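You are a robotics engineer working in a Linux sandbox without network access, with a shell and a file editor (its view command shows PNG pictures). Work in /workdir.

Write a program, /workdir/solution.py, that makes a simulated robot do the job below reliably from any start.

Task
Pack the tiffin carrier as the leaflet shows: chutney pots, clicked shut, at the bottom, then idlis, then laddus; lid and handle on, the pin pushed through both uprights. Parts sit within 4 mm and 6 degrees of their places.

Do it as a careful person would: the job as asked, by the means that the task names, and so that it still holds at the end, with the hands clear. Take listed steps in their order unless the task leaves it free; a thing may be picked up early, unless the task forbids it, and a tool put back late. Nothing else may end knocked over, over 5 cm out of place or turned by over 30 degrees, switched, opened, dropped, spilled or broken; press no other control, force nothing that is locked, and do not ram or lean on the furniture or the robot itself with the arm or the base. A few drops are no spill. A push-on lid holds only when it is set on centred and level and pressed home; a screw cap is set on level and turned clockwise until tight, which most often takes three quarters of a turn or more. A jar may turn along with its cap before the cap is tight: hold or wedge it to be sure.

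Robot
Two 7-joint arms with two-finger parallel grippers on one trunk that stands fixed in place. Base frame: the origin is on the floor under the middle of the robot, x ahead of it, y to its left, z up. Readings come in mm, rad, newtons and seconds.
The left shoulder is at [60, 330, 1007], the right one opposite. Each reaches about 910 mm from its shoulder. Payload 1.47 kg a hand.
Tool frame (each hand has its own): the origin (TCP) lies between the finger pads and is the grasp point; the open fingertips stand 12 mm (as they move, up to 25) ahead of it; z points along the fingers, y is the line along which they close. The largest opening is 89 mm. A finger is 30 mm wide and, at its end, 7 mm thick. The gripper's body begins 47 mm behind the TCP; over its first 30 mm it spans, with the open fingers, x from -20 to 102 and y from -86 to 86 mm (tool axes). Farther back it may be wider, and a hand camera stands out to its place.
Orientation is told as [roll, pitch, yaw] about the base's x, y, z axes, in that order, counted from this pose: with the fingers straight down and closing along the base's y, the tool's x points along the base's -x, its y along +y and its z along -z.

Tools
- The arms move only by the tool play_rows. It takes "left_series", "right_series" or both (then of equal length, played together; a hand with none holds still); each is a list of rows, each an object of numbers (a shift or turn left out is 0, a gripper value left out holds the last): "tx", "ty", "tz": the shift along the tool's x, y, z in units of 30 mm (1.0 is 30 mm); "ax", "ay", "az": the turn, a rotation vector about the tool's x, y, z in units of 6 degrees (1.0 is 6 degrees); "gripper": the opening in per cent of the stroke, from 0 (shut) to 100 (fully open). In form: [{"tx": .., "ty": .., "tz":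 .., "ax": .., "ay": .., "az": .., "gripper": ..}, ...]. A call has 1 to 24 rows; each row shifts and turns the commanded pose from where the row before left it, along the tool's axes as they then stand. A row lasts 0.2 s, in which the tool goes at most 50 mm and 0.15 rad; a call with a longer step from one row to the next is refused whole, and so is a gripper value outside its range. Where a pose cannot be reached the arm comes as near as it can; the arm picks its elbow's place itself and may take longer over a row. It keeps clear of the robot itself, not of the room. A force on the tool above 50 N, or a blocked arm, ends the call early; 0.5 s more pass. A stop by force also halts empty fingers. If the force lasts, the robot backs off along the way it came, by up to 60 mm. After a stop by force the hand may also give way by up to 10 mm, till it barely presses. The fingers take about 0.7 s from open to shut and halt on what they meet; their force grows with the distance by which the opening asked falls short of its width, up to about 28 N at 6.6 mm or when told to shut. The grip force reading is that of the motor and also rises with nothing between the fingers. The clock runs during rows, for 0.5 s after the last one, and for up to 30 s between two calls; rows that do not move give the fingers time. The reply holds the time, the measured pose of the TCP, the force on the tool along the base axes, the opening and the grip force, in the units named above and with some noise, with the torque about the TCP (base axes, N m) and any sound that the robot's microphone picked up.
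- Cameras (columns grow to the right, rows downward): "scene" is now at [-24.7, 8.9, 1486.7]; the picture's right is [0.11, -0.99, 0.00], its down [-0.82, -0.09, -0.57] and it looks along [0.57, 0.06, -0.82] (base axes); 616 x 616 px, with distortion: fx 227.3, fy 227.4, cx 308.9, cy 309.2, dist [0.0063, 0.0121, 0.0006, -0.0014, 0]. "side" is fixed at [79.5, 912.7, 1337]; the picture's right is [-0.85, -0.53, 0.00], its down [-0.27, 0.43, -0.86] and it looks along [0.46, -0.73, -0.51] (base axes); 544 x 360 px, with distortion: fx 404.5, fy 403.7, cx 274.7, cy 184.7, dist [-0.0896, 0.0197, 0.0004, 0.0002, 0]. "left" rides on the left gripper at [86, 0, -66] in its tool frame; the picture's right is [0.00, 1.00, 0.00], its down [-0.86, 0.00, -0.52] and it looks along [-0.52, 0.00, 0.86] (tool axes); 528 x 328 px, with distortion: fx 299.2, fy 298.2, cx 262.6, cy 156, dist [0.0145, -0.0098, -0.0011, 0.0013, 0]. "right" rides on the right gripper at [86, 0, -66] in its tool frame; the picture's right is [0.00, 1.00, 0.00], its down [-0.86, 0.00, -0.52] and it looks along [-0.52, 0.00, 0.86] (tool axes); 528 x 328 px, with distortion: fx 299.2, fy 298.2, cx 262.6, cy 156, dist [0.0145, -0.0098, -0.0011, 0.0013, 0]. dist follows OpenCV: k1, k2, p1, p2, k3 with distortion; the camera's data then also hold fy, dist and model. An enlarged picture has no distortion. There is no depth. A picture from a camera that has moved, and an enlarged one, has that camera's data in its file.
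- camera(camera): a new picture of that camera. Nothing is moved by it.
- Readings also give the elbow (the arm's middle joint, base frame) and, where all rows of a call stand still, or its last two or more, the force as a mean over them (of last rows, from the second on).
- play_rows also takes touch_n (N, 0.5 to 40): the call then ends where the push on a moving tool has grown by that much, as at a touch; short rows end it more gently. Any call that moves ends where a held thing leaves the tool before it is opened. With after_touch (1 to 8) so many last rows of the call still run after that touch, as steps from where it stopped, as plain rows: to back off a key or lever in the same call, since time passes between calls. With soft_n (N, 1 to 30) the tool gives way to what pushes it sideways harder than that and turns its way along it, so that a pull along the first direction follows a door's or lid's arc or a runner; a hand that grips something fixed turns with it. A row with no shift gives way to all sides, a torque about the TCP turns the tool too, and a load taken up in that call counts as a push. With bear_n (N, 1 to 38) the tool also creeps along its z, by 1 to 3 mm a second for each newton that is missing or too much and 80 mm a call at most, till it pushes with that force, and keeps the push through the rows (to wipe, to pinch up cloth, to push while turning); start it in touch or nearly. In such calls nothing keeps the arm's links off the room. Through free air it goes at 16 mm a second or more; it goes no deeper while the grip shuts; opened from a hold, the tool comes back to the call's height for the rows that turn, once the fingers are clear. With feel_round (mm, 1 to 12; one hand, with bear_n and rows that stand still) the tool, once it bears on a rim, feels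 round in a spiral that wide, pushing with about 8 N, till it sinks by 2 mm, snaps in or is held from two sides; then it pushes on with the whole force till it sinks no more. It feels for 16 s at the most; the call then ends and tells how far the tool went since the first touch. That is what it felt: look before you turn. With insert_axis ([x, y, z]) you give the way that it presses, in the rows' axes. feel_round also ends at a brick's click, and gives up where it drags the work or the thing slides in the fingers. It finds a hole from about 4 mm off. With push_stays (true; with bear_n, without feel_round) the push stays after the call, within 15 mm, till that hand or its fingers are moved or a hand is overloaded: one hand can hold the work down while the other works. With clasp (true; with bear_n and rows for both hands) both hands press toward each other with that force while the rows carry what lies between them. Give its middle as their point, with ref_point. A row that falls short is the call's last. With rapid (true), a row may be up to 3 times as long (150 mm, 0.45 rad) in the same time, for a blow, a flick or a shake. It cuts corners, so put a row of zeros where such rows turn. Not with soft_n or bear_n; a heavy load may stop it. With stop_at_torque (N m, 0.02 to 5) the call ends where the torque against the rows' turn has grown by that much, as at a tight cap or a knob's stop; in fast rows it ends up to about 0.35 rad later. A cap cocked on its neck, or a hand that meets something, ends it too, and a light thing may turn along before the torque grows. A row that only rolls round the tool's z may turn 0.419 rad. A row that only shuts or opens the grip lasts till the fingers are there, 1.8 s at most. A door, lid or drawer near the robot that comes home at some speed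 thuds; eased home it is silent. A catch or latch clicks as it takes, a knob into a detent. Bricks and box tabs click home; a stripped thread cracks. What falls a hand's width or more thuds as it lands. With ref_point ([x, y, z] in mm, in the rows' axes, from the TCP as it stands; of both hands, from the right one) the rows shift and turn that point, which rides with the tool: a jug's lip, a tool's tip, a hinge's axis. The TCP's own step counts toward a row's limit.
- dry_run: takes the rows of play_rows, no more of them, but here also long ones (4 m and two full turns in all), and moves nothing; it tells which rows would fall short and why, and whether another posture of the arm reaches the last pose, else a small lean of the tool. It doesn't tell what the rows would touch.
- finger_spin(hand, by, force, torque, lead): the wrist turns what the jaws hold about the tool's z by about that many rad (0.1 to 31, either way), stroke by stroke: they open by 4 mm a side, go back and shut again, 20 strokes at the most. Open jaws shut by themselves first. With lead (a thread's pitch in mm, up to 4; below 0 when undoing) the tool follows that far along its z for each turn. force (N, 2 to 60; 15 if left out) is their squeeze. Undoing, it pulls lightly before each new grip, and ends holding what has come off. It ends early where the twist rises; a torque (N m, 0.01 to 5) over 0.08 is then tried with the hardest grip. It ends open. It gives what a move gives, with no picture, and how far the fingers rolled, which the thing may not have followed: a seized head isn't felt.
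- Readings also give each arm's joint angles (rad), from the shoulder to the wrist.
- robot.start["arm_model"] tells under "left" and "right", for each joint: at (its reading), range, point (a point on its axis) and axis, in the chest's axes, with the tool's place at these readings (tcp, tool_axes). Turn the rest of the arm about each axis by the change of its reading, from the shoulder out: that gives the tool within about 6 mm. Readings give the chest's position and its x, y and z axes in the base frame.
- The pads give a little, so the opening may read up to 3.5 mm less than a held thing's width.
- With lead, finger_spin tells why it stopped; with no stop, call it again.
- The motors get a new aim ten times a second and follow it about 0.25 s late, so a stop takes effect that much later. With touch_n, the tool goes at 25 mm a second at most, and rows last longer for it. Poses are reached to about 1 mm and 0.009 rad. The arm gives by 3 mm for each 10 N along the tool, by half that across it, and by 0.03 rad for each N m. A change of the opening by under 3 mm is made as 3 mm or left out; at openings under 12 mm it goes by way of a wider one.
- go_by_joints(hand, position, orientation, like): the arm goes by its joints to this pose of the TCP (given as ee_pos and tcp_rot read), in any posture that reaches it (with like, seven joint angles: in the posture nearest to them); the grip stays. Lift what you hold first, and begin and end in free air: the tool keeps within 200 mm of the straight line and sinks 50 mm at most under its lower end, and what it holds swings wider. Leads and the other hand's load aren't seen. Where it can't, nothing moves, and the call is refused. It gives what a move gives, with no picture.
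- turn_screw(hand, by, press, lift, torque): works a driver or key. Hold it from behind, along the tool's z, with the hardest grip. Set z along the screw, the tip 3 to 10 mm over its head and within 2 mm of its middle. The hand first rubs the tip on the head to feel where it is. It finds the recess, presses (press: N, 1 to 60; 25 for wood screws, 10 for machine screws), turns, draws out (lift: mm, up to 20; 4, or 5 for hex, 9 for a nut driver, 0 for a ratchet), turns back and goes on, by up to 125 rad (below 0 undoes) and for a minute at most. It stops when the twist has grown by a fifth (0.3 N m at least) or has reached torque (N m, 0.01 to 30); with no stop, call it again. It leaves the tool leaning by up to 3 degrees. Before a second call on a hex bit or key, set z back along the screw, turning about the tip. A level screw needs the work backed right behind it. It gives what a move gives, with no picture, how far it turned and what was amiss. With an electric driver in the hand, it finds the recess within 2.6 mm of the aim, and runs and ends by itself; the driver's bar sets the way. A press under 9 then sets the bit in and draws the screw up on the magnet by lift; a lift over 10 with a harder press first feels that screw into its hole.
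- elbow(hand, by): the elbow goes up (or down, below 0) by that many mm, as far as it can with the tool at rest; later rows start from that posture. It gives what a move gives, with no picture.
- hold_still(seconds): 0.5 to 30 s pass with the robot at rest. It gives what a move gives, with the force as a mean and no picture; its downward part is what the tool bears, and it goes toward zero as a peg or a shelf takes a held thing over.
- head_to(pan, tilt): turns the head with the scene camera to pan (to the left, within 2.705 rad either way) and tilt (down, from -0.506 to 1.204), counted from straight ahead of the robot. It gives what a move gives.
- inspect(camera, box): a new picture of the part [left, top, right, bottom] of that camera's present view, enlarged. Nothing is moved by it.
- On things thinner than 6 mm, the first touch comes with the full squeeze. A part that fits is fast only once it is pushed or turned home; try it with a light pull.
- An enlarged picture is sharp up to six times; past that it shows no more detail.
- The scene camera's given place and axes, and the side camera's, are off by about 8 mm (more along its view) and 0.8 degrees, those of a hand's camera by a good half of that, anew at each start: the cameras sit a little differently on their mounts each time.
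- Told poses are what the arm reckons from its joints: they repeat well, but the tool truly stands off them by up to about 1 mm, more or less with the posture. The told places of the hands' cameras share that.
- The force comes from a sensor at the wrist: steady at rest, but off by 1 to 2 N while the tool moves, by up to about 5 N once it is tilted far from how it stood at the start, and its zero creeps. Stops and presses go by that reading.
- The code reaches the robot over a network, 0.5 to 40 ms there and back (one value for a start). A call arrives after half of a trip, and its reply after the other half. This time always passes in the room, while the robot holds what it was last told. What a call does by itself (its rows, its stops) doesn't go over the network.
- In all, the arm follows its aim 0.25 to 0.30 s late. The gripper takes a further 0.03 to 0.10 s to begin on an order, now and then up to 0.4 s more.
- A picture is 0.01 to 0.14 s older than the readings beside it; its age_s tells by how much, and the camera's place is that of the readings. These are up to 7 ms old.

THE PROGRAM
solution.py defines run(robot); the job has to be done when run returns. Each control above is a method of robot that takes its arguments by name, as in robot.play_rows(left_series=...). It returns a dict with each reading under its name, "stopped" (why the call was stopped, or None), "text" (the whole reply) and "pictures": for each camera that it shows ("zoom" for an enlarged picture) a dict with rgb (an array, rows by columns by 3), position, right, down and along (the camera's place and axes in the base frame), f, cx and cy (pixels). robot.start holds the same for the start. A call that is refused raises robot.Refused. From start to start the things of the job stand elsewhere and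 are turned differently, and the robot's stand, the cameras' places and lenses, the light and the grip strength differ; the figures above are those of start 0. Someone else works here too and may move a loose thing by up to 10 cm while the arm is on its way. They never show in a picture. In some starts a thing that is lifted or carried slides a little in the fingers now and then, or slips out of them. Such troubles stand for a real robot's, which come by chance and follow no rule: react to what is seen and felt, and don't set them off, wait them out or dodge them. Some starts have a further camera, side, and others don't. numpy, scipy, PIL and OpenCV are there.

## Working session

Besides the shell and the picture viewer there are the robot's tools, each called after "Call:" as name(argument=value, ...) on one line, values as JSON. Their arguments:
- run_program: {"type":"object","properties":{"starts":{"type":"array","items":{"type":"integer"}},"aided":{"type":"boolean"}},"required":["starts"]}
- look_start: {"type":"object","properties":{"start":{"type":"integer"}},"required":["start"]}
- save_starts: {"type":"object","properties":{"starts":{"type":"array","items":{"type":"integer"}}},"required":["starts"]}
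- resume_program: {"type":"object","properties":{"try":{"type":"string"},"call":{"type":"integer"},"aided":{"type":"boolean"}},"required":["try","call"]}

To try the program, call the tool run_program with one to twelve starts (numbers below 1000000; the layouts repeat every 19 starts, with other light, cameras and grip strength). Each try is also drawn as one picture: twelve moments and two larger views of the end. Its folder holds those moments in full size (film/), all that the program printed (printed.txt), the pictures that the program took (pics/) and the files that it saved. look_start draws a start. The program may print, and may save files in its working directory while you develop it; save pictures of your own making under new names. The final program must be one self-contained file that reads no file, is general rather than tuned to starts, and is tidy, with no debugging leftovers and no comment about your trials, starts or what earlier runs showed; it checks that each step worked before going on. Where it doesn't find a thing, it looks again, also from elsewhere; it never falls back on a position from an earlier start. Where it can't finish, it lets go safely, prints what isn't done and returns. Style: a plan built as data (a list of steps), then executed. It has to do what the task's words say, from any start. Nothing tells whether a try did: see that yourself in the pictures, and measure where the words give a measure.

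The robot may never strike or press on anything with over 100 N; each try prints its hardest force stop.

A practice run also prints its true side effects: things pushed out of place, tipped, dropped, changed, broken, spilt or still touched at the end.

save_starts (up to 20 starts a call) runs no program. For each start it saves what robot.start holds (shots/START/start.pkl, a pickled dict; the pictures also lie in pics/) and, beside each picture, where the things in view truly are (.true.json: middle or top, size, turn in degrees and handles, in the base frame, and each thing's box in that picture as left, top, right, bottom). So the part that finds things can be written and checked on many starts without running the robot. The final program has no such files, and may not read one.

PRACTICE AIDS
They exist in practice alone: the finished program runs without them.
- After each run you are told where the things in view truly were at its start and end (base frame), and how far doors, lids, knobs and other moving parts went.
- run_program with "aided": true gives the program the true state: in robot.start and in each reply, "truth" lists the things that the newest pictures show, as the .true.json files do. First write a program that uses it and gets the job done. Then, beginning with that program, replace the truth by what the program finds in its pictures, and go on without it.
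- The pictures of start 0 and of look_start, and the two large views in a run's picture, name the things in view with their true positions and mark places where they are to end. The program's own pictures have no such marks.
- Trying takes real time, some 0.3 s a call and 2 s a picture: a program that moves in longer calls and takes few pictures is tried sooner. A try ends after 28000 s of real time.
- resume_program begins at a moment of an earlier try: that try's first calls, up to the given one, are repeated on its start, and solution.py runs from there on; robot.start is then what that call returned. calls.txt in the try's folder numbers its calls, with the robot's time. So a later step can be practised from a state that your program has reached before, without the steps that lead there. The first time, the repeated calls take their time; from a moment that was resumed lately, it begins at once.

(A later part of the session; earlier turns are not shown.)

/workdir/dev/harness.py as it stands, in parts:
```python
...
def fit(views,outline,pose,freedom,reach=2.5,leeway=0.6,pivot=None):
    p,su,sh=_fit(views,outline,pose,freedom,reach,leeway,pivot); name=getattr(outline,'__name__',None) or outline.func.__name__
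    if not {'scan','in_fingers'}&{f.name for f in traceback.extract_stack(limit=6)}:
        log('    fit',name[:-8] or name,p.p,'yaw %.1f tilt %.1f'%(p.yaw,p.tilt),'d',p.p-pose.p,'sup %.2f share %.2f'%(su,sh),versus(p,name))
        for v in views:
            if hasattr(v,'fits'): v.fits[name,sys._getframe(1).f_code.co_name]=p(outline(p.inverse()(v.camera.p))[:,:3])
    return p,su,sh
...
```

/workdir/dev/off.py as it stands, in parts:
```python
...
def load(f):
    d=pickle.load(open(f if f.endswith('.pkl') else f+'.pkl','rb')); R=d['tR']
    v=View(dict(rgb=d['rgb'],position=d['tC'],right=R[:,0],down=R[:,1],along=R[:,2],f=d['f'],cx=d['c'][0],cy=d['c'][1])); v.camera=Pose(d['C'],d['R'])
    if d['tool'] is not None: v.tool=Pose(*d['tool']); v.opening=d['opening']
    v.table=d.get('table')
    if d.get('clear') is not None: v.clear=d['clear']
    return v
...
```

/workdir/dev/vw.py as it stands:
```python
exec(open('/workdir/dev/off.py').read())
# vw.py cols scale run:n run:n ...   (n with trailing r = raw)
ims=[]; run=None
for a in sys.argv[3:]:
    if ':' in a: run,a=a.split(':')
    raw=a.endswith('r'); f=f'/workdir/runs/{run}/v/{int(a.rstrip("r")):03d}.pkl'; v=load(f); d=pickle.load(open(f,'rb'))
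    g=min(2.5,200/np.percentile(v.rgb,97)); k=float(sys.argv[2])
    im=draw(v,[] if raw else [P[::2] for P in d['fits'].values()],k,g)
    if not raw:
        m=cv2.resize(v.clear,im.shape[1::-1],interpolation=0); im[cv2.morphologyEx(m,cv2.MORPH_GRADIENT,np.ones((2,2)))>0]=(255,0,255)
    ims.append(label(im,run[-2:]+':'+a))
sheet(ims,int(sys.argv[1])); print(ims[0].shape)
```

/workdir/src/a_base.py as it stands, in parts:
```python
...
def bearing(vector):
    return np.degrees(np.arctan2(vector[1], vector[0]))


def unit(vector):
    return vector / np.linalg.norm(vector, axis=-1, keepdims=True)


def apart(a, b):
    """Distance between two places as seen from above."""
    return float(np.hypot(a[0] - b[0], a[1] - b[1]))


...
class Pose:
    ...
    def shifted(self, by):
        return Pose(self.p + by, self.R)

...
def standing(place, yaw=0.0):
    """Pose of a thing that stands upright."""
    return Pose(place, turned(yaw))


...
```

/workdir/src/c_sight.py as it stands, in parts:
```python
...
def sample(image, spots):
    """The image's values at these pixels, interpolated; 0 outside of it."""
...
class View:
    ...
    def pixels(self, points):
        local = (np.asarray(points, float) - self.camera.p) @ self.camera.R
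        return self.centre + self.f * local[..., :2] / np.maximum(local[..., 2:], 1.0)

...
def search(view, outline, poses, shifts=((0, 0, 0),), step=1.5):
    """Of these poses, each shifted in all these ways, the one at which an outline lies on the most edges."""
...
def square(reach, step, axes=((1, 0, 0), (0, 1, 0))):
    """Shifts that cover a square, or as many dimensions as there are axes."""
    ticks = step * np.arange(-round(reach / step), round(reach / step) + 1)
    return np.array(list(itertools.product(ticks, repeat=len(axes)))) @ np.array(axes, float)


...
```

```bash
cd /workdir; grep -n -B4 "CHECK pack idli 2\|CHECK pack idli 3" runs/038_start40/log.txt | grep -o "^[0-9]*" | tr '\n' ' '; awk '/ PIC (left|right)/{n=$1} /CHECK/{printf "%s ", n}' runs/038_start40/log.txt; echo; awk '/ PIC (left|right)/{n=$1} /CHECK/{printf "%s ", n}' runs/038_start41/log.txt
```

```text
652 653 654 655 656 669 670 671 672 673 745 746 747 748 749 67 87 107 127 166 168 208 235 254 327 353 359 407 429 451 474 497 518 539 
68 89 95 234 
```

```bash
cd /workdir; python3 dev/vw.py 3 0.85 038_start40:353 353r 407 038_start41:89 95 95r
```

```text
(279, 449, 3)
```

View /tmp/a.png

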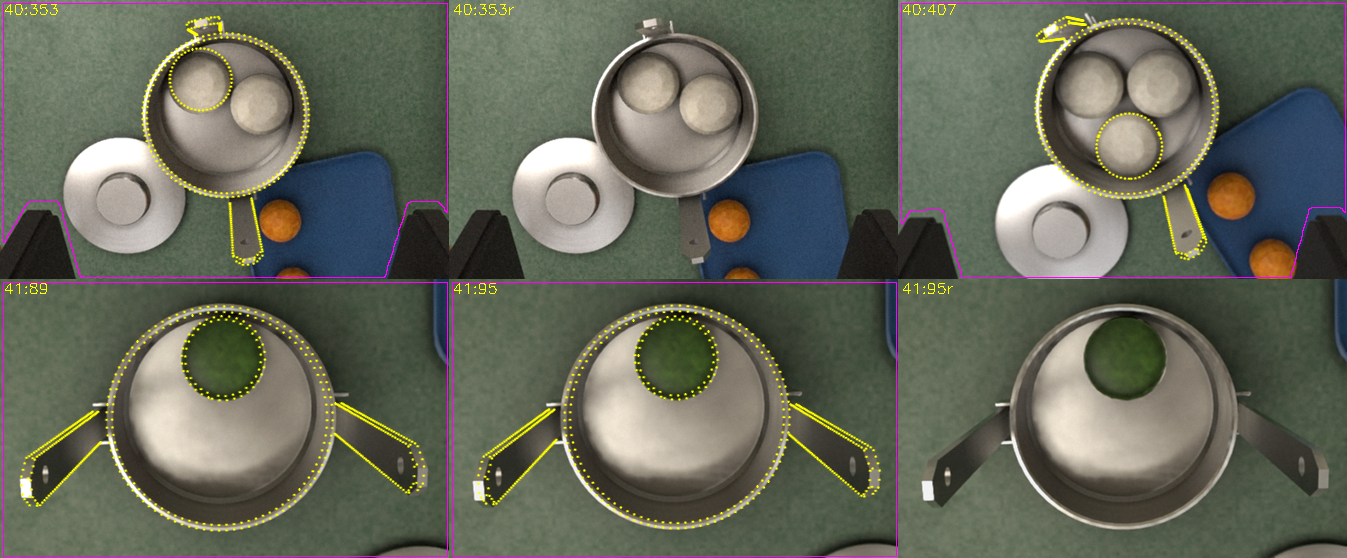

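```bash
cd /workdir; cat > /tmp/t1.py <<'E'
exec(open('/workdir/dev/off.py').read())
import re
np.set_printoptions(precision=2,suppress=True,linewidth=200)
def zfit(run,n):
    f=f'/workdir/runs/{run}/v/{n:03d}.pkl'; v=load(f); d=pickle.load(open(f,'rb'))
    T=d['truth']; T=T['things'] if isinstance(T,dict) else T
    F=[t for t in T if 'frame' in t['name']]
    if not F: return
    F=F[0]; tins=[t for t in T if t['name']=='tiffin tin' and apart(t['centre'],F['centre'])<5]
    if not tins: return
    t=max(tins,key=lambda t:t['centre'][2]); P=standing([*t['centre'][:2],t['foot_top_z'][0]],t['yaw']); best=None
    for dz in (-3,0,3,6):
        ray=unit(v.camera.p-P([0,0,48])); p=search(v,rim_outline,[P.shifted(ray*dz)],square(3,.5),.5); r=fit([v],rim_outline,p,(20,20,20,0,0,0),1.0)
        if best is None or r[1]>best[1]: best=r
    Fp=standing([*F['centre'][:2],740],F['yaw']); o=functools.partial(upright_outline,above=P.p[2]-740+48); u=fit([v],o,Fp,(5,5,9,0,0,3))
    print(run,n,v.rgb.shape[:2],'f %.0f'%v.f,'dist %.0f'%np.linalg.norm(v.camera.p-P([0,0,48])),'rim',best[0].p-P.p,'%.2f %.2f'%best[1:],'upr',u[0].p-Fp.p,'%.2f %.2f'%u[1:])
for n in (68,79,82,89,95,234): zfit('038_start41',n)
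for n in (67,87,107,127,254,327,353,407,429): zfit('038_start40',n)
for s in (41,40,3,0):
    p=pickle.load(open(f'/workdir/shots/{s}/start.pkl','rb'))['pictures']['left']; print(s,{k:v for k,v in p.items() if k not in('rgb','position','right','down','along')})
E
python3 /tmp/t1.py; ls runs/038_start41/pics | sed -n '20,26p'; cat runs/038_start41/pics/$(ls runs/038_start41/pics | grep json | grep -v true | sed -n '30p')
```

```text
038_start41 68 (328, 528) f 474 dist 323 rim [ 1.03 -1.    2.35] 0.87 1.00 upr [ 0.12  0.55 -0.7 ] 0.67 1.00
038_start41 79 (328, 528) f 488 dist 266 rim [ 3.15 -0.55  1.89] 0.92 0.79 upr [ 1.01 -0.1  -0.36] 0.77 1.00
038_start41 82 (328, 528) f 503 dist 160 rim [ 1.91 -0.38 -0.06] 0.90 0.74 upr [ 0.6  -0.16 -0.  ] 0.62 0.13
038_start41 89 (328, 528) f 743 dist 324 rim [ 2.59 -0.51  2.03] 0.86 1.00 upr [ 1.26  0.25 -0.21] 0.75 1.00
038_start41 95 (328, 528) f 737 dist 323 rim [ 2.5  -0.72  2.46] 0.85 1.00 upr [1.08 0.02 0.04] 0.74 1.00
038_start41 234 (328, 528) f 472 dist 323 rim [1.37 0.66 1.67] 0.88 1.00 upr [ 0.99  0.06 -0.91] 0.68 1.00
038_start40 67 (328, 528) f 519 dist 331 rim [-0.5  -0.46  1.82] 0.92 1.00 upr [-0.73 -0.1  -1.75] 0.63 1.00
038_start40 87 (328, 528) f 760 dist 331 rim [ 0.17 -0.47  1.64] 0.78 1.00 upr [-0.57 -0.47 -1.81] 0.68 1.00
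038_start40 107 (328, 528) f 519 dist 331 rim [-0.41 -0.64  1.23] 0.95 1.00 upr [-0.6  0.  -2. ] 0.60 1.00
038_start40 127 (328, 528) f 524 dist 332 rim [ 0.17 -0.2   1.41] 0.91 1.00 upr [-0.33 -0.82 -1.71] 0.62 1.00
038_start40 254 (328, 528) f 527 dist 288 rim [-0.04  0.37  0.87] 0.89 1.00 upr [-0.02 -0.23 -1.55] 0.57 1.00
038_start40 327 (328, 528) f 685 dist 288 rim [-0.63 -0.14  0.96] 0.76 1.00 upr [-1.06  0.62 -1.7 ] 0.64 1.00
038_start40 353 (328, 528) f 472 dist 281 rim [-0.32 -0.46  0.09] 0.88 1.00 upr [ 0.35 -0.43 -1.74] 0.57 1.00
038_start40 407 (328, 528) f 530 dist 288 rim [-0.54  0.12  0.85] 0.89 1.00 upr [-0.6   0.2  -1.05] 0.60 1.00
038_start40 429 (328, 528) f 490 dist 245 rim [-1.07  0.17  0.28] 0.86 1.00 upr [-0.81  0.12 -1.72] 0.68 1.00
41 {'f': 299.2, 'cx': 262.6, 'cy': 156.0, 'fy': 298.2, 'dist': array([ 0.01, -0.01, -0.  ,  0.  ,  0.  ]), 'model': 'radial', 'age_s': 0.104}
40 {'f': 299.2, 'cx': 262.6, 'cy': 156.0, 'fy': 298.2, 'dist': array([ 0.01, -0.01, -0.  ,  0.  ,  0.  ]), 'model': 'radial', 'age_s': 0.036}
3 {'f': 299.2, 'cx': 262.6, 'cy': 156.0, 'fy': 298.2, 'dist': array([ 0.01, -0.01, -0.  ,  0.  ,  0.  ]), 'model': 'radial', 'age_s': 0.04}
0 {'f': 299.2, 'cx': 262.6, 'cy': 156.0, 'fy': 298.2, 'dist': array([ 0.01, -0.01, -0.  ,  0.  ,  0.  ]), 'model': 'radial', 'age_s': 0.037}
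011_zoom.png
016_zoom.json
016_zoom.png
019_zoom.json
019_zoom.png
021_zoom.json
021_zoom.png
{"position": [482.2, 74.5, 1113.3], "right": [-0.9848, 0.1738, -0.001], "down": [0.1702, 0.9653, 0.1983], "along": [0.0354, 0.1951, -0.9801], "f": 473.8, "cx": 260.7, "cy": 144.1, "age_s": 0.118}
```

```bash
cd /workdir; cat > /tmp/t2.py <<'E'
exec(open('/workdir/dev/off.py').read())
ims=[]
for run,n in [('038_start41',89),('038_start40',87),('038_start40',327),('038_start40',429),('038_start41',82),('038_start40',269)]:
    f=f'/workdir/runs/{run}/v/{n:03d}.pkl'; v=load(f); d=pickle.load(open(f,'rb'))
    T=d['truth']; T=T['things'] if isinstance(T,dict) else T
    t=min([t for t in T if t['name']=='tiffin tin'],key=lambda t:np.linalg.norm(np.array(t['centre'])-v.camera.p-150*v.camera.R[:,2])); P=standing([*t['centre'][:2],t['foot_top_z'][0]],0)
    p=search(v,rim_outline,[P],square(3,.5),.5); p=fit([v],rim_outline,p,(20,20,20,0,0,0),1.0)[0]; p=p.shifted((v.camera.p-p([0,0,48]))*(P.p[2]-p.p[2])/(v.camera.p[2]-p.p[2]-48))
    a0=bearing(v.camera.p-p.p); A=np.radians(a0+np.arange(0,360,.4)); Rr=np.arange(51,62,.1)
    pts=p(np.dstack([Rr[:,None]*np.cos(A),Rr[:,None]*np.sin(A),np.full((len(Rr),len(A)),48.)]))
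    im=sample(v.rgb,v.pixels(pts))[:,:,::-1]; im=np.clip(im*200/np.percentile(im,97),0,255).astype(np.uint8).copy()
    for r in (55.5,58.2): im[int(round((r-51)*10)),::12]=(0,255,255)
    ims.append(im); ims.append(np.zeros((6,900,3),np.uint8))
cv2.imwrite('/tmp/a.png',np.vstack(ims))
E
python3 /tmp/t2.py
```

```text
(no output)
```

View /tmp/a.png

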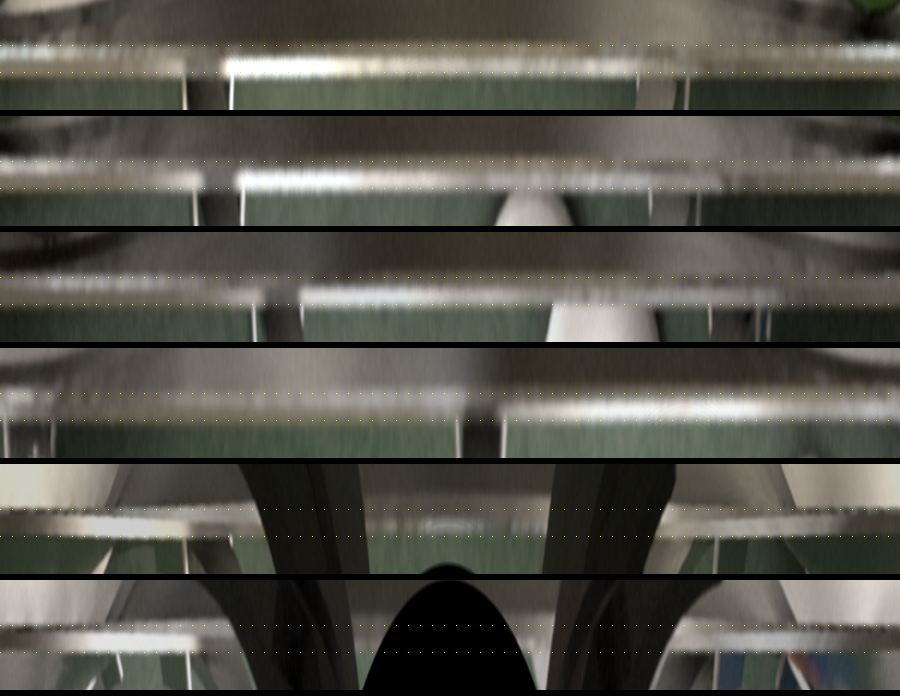

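```bash
cd /workdir; ls; wc -l src/*; cat src/a_base.py
```

```text
dev
pics
runs
shots
solution.py
src
start0
   361 src/a_base.py
   269 src/b_shapes.py
   336 src/c_sight.py
   160 src/d_scan.py
   225 src/e_world.py
   198 src/f_plan.py
   571 src/g_job.py
  2120 total
"""Packs a tiffin carrier as its leaflet shows.

The head camera surveys the table, the hand cameras (calibrated on the table's speckle) measure
each part, and a list of steps is carried out, each checked by sight and by touch.
Units are mm, degrees and newtons, in the robot's base frame unless something else is said.
"""
import collections
import contextlib
import copy
import functools
import itertools
from dataclasses import dataclass, field

import cv2
import numpy as np
from scipy.optimize import least_squares
from scipy.spatial.transform import Rotation


class Trouble(Exception):
    """A step did not go as it should."""


FAULTS = (Trouble, ValueError, IndexError, cv2.error)       # the others arise where a picture shows too little


# ---------------------------------------------------------------- geometry

UP = np.array([0.0, 0.0, 1.0])
FINGERS_DOWN = np.diag([-1.0, 1.0, -1.0])


def wrap(angle, period=360.0):
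    return (angle + period / 2) % period - period / 2


def heading(angle):
    return np.array([np.cos(np.radians(angle)), np.sin(np.radians(angle)), 0.0])


def bearing(vector):
    return np.degrees(np.arctan2(vector[1], vector[0]))


def unit(vector):
    return vector / np.linalg.norm(vector, axis=-1, keepdims=True)


def apart(a, b):
    """Distance between two places as seen from above."""
    return float(np.hypot(a[0] - b[0], a[1] - b[1]))


def turned(yaw=0.0, pitch=0.0, roll=0.0):
    return Rotation.from_euler("xyz", [roll, pitch, yaw], degrees=True).as_matrix()


@dataclass
class Pose:
    """A place p and axes R (columns). `a * b` chains poses, `a(points)` carries points over."""
    p: np.ndarray
    R: np.ndarray = field(default_factory=lambda: np.eye(3))

    def __post_init__(self):
        self.p = np.array(self.p, float)

    def __mul__(self, other):
        return Pose(self.p + self.R @ other.p, self.R @ other.R)

    def __call__(self, points):
        return self.p + np.asarray(points, float) @ self.R.T

    def inverse(self):
        back = np.linalg.inv(self.R)
        return Pose(-back @ self.p, back)

    def shifted(self, by):
        return Pose(self.p + by, self.R)

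    def raised(self, by):
        return self.shifted(by * UP)

    def toward(self, other, share):
        turn = Rotation.from_matrix(self.R.T @ other.R).as_rotvec()
        return Pose(self.p + share * (other.p - self.p), self.R @ Rotation.from_rotvec(share * turn).as_matrix())

    def angle_to(self, other):
        return np.degrees(Rotation.from_matrix(self.R.T @ other.R).magnitude())

    @property
    def yaw(self):
        return bearing(self.R[:, 0])

    @property
    def tilt(self):
        return np.degrees(np.arccos(min(1.0, abs(self.R[2, 2]))))


def standing(place, yaw=0.0):
    """Pose of a thing that stands upright."""
    return Pose(place, turned(yaw))


def tool_pose(place, yaw, lean=0.0, roll=0.0):
    """Fingers down and turned by yaw; a positive lean lifts the hand camera."""
    return Pose(place, turned(yaw, lean, roll) @ FINGERS_DOWN)


def tool_angles(pose):
    """Yaw, lean and roll of a tool pose."""
    return Rotation.from_matrix(pose.R @ FINGERS_DOWN).as_euler("xyz", degrees=True)[::-1]


# ---------------------------------------------------------------- the hand and the arm

STROKE = 88.9
GAZE = np.array([-0.517, 0.0, 0.856]) / np.hypot(0.517, 0.856)
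LENS = Pose([86.25, 0.0, -65.5], np.column_stack([[0, 1, 0], np.cross(GAZE, [0, 1, 0]), GAZE]))   # in the tool frame
UPPER_ARM, FOREARM, FOREARM_CRANK = 297.7, 351.2, 12.75
WRIST_BACK, WRIST_SIDE, WRIST_BULGE = 247.0, 76.0, 115.0


def tip_ahead(opening):
    """How far the fingertips stand ahead of the TCP; the fingers swing on 55 mm links."""
    return np.sqrt(55.0 ** 2 - (opening / 2 - 9.0) ** 2) - 30.0


def viewpoint(target, distance, yaw, lean):
    """The tool pose whose camera looks at target from that distance."""
    pose = tool_pose(target, yaw, lean)
    return pose.shifted(-pose.R @ LENS([0, 0, distance]))


def per_cent(opening):
    return float(np.clip(100.0 * opening / STROKE, 0, 100))


def gently(rows):
    """The shares of a way at which its rows end, with shorter rows at the start and at the end."""
    count = max(1, int(np.ceil(rows)))
    steps = np.ones(count) if count < 2 else np.array([0.4, 0.8] + [1.0] * (count - 2) + [0.8, 0.4])
    return np.cumsum(steps) / steps.sum()


class Arm:
    """One arm: what it can reach, and its moves."""

    def __init__(self, robot, readings, side):
        self.robot, self.readings, self.side = robot, readings, side
        model = robot.start["arm_model"][side]
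        chest = Pose(readings["chest position"], np.array(readings["chest axes"]).T)
        self.joints = list(zip(model["at"], chest(model["point"]), unit(np.array(model["axis"]) @ chest.R.T)))
        self.shoulder = chest(model["point"][1])
        self.sense = np.sign(model["axis"][6][2])
        self.aim = self.pose

    def reading(self, name):
        return np.array(self.readings[f"{self.side}_{name}"], float)

    @property
    def pose(self):
        roll, pitch, yaw = np.degrees(self.reading("tcp_rot"))
        return tool_pose(self.reading("ee_pos"), yaw, pitch, roll)

    @property
    def width(self):
        return float(self.reading("width"))

    @property
    def squeeze(self):
        return float(self.reading("gripper_force"))

    def twist(self, pose):
        """The tool's yaw counted from the middle of the last joint's range."""
        return wrap(tool_angles(pose)[0] - bearing(pose.p - self.shoulder) - 180.0)

    def slack(self, pose):
        """How easily the arm reaches a pose with its elbow up: below 0 it does not."""
        z = pose.R[:, 2]
        hub = pose.p - WRIST_BACK * z - self.shoulder
        out = unit(hub * [1, 1, 0])
        ahead = unit(out - (out @ z) * z)
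        wrist = hub - WRIST_SIDE * ahead
        span = np.linalg.norm(wrist)
        stretch = UPPER_ARM + FOREARM - span - 8.0
        fold = span - 175.0
        if min(stretch, fold) < 0:
            return min(stretch, fold)
        corner = np.arccos((span ** 2 + FOREARM ** 2 - UPPER_ARM ** 2) / (2 * span * FOREARM))
        slope = np.arcsin(wrist[2] / span) - corner - np.radians(FOREARM_CRANK)
        forearm = np.cos(slope) * out + np.sin(slope) * UP
        bend = np.degrees(np.arctan2(forearm @ ahead, forearm @ z))
        skew = np.degrees(np.arctan2(forearm @ np.cross(z, ahead), abs(forearm @ ahead) + 0.2))
        last = np.degrees(np.arctan2(pose.R[:, 0] @ np.cross(z, ahead), pose.R[:, 0] @ ahead))
        return min(stretch, fold, 2 * (bend - 8.0), 2 * (45.0 - abs(skew)),
                   2 * (158.0 - abs(last) - 0.5 * abs(skew)))

    def within_reach(self, pose):
        """The pose, drawn toward the shoulder as far as the arm's length demands."""
        inward = unit((self.shoulder - pose.p) * [1, 1, 0])
        drawn = (pose.shifted(by * inward) for by in range(0, 120, 3))
        return next((nearer for nearer in drawn if self.slack(nearer) > 2.0), pose)

    def swung(self, pose, axis, angle):
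        """The pose, turned about an axis through the shoulder."""
        turn = Rotation.from_rotvec(angle * axis, degrees=True).as_matrix()
        return Pose(self.shoulder, turn) * pose.shifted(-self.shoulder)

    def between(self, start, goal, speed, twist):
        """Rows along the straight way, gentle at both ends, that turn the last joint by that twist."""
        first, last = tool_angles(start), tool_angles(goal)
        swing = wrap(bearing(goal.p - self.shoulder) - bearing(start.p - self.shoulder))
        change = np.array([twist + swing, last[1] - first[1], last[2] - first[2]])
        rows = max(np.linalg.norm(goal.p - start.p) / (0.2 * speed), np.linalg.norm(change) / min(7.5, speed / 18.0))
        return [tool_pose(start.p + s * (goal.p - start.p), *(first + s * change)) for s in gently(rows)]

    def route(self, *goals, speed=200.0):
        """Rows that lead from goal to goal in straight lines."""
        joint = self.sense * np.degrees(self.reading("joint angles")[6])
        rows, twist = [self.aim], joint + wrap(self.twist(self.aim) - joint)
        for goal in goals:
            change = self.twist(goal) - twist
            change = wrap(change) if abs(wrap(change)) < 15.0 else change
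            rows += self.between(rows[-1], goal, speed, change)
            twist += change
        return rows[1:]

    def call(self, control, **arguments):
        try:
            reply = getattr(self.robot, control)(**arguments)
        except self.robot.Refused as refusal:
            raise Trouble(f"{control} was refused: {refusal}") from refusal
        self.readings.update(reply)
        return reply

    def play(self, rows, **options):
        return self.call("play_rows", **{f"{self.side}_series": rows}, **options)

    def follow(self, poses, opening=None, **options):
        """Goes through the poses, one a row. Returns why it stopped early, or None."""
        while poses:
            batch, rows = poses[:24], []
            for before, after in zip([self.aim] + batch, batch):
                step = before.inverse() * after
                turn = Rotation.from_matrix(step.R).as_rotvec(degrees=True)
                values = map(float, [*(step.p / 30.0), *(turn / 6.0)])
                rows.append(dict(zip(("tx", "ty", "tz", "ax", "ay", "az"), values)))
            if opening is not None:
                rows[0]["gripper"], opening = per_cent(opening), None
            stopped = self.play(rows, **options)["stopped"]
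            goal, now = batch[-1], self.pose
            off, askew = np.linalg.norm(now.p - goal.p), now.angle_to(goal)
            self.aim = now if stopped or off > 2.0 or askew > 1.0 else goal.toward(now, 0.3)
            if stopped and "left the tool" in stopped and self.squeeze > 0.7 and self.width > 2.0:
                poses = poses[1 + int(np.argmin([np.linalg.norm(p.p - now.p) + 5 * p.angle_to(now) for p in batch])):]
            elif stopped or off > 8.0 or askew > 3.0:
                return stopped or "the arm fell short"
            else:
                poses = poses[24:]
        return None

    def drive(self, poses, opening=None):
        """A move that is expected to meet nothing."""
        stopped = self.follow(poses, opening)
        if stopped:
            raise Trouble(f"the {self.side} hand was stopped on its way: {stopped}")

    def go(self, *goals, speed=200.0, opening=None):
        self.drive(self.route(*goals, speed=speed), opening)

    def roam(self, *goals, opening=None):
        """Goes from goal to goal, by a way that is drawn toward the shoulder where the arm is too short for it."""
        stops = [goal for before, goal in zip([self.aim, *goals], goals)
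                 if np.linalg.norm(goal.p - before.p) > 1.0 or goal.angle_to(before) > 1.0]
        if stops or opening is not None:
            self.drive([self.within_reach(row) for row in self.route(*stops)[:-1]] + [goals[-1]], opening)

    def settle(self, goal):
        """Goes to a pose nearby, as exactly as the arm can."""
        for _ in range(2):
            if np.linalg.norm(self.aim.p - goal.p) > 0.6 or self.aim.angle_to(goal) > 0.3:
                self.go(goal, speed=60.0)

    def feel(self, goal, force=4.0, beyond=0.0, via=()):
        """Goes to a pose, and that far beyond it, till it touches. Returns how far short of it it stayed."""
        stretch = goal.p - [self.aim, *via][-1].p
        way = unit(stretch)
        near = goal.shifted(-way * min(5.0, 0.8 * np.linalg.norm(stretch)))
        last = [near.shifted(s * (goal.p + beyond * way - near.p)) for s in np.linspace(0, 1, 4 + int(beyond / 1.5))[1:]]
        stopped = self.follow(self.route(*via, near, speed=60.0) + last, touch_n=force)
        if stopped and "as much as was asked" not in stopped:
            raise Trouble(f"the {self.side} hand was stopped: {stopped}")
        return float((goal.p - self.pose.p) @ way)

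    def strain(self, by, rows=2):
        """Shifts the commanded pose of a tool that bears on something. Returns the reply's text."""
        step = self.aim.R.T @ by / (30.0 * rows)
        return self.play([dict(zip(("tx", "ty", "tz"), map(float, step)))] * rows + [{}] * 2)["text"]

    def press(self, limit):
        """Bears straight down till something snaps, with about that force at most. Returns whether it snapped."""
        start, free = self.pose.p[2], self.reading("force")
        downward = 0.5 * unit((self.shoulder - self.pose.p) * [1, 1, 0]) - UP      # a pushing arm spreads outward
        strained, force, snapped = np.zeros(3), np.zeros(3), False
        while not snapped and force[2] < limit and start - self.pose.p[2] < 4.5 and strained[2] > -35.0:
            step = (5.0 if force[2] < 9.0 else 2.0) * downward + 0.5 * force * [1, 1, 0]
            snapped = "snap" in self.strain(step)
            strained, force = strained + step, self.reading("force") - free
        snapped |= "snap" in self.strain(-strained - max(start - self.pose.p[2] - 1.0, 0.0) * UP, 5)
        self.aim = self.pose
        return snapped

    def swing_up(self, height):
        """Lifts the whole arm about its shoulder, and a little outward, till the tool is that high."""
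        rows = [self.aim]
        while rows[-1].p[2] < height:
            across = unit(np.cross(rows[-1].p - self.shoulder, UP))
            outward = np.sign(self.shoulder[1]) * (len(rows) < 5) * UP
            rows.append(self.swung(rows[-1], across + outward, 1.5))
        self.drive(rows[1:])

    def swivel(self, angles):
        """How far the elbow stands inward of the upright plane through the arm (mm), at these joint angles.

        Also returns the change of the angles that moves it inward by 1 mm and leaves the tool at rest.
        """
        link, lines = Pose([0, 0, 0]), []
        for angle, (at, point, axis) in zip(angles, self.joints):
            lines.append((link(point), link.R @ axis))
            turn = Rotation.from_rotvec(axis * (angle - at)).as_matrix()
            link = link * Pose(point - turn @ point, turn)
        points, axes = np.moveaxis(lines, 1, 0)
        inward = np.sign(self.shoulder[1]) * unit(np.cross(points[4] - self.shoulder, UP))
        idle = np.linalg.svd(np.vstack([np.cross(points, axes).T / 500.0, axes.T]))[2][-1]
        rate = idle[:3] @ np.cross(axes[:3], points[3] - points[:3]) @ inward
        return (points[3] - self.shoulder) @ inward, idle / rate

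    def tuck(self, least=-80.0):
        """Swings the elbow back where it stands less than that far inward, or much too far."""
        if least < self.swivel(self.reading("joint angles"))[0] < 110.0:
            return
        self.go(self.within_reach(self.aim.raised(25.0)))
        angles = self.reading("joint angles")
        for _ in range(16):
            inward, change = self.swivel(angles)
            step = (max(least, -30.0) + 30.0 - inward) * change
            angles = angles + step / max(1.0, np.abs(step).max() / 0.05)
        with contextlib.suppress(Trouble):
            self.call("go_by_joints", hand=self.side, position=self.reading("ee_pos").tolist(),
                      orientation=self.reading("tcp_rot").tolist(), like=angles.tolist())
        self.aim = self.pose

    def grip(self, opening, wait=0):
        self.play([{"gripper": per_cent(opening)}] + [{}] * wait)

    def force(self):
        """The mean force on the tool at rest."""
        self.call("hold_still", seconds=0.5)
        return self.reading("force")
```

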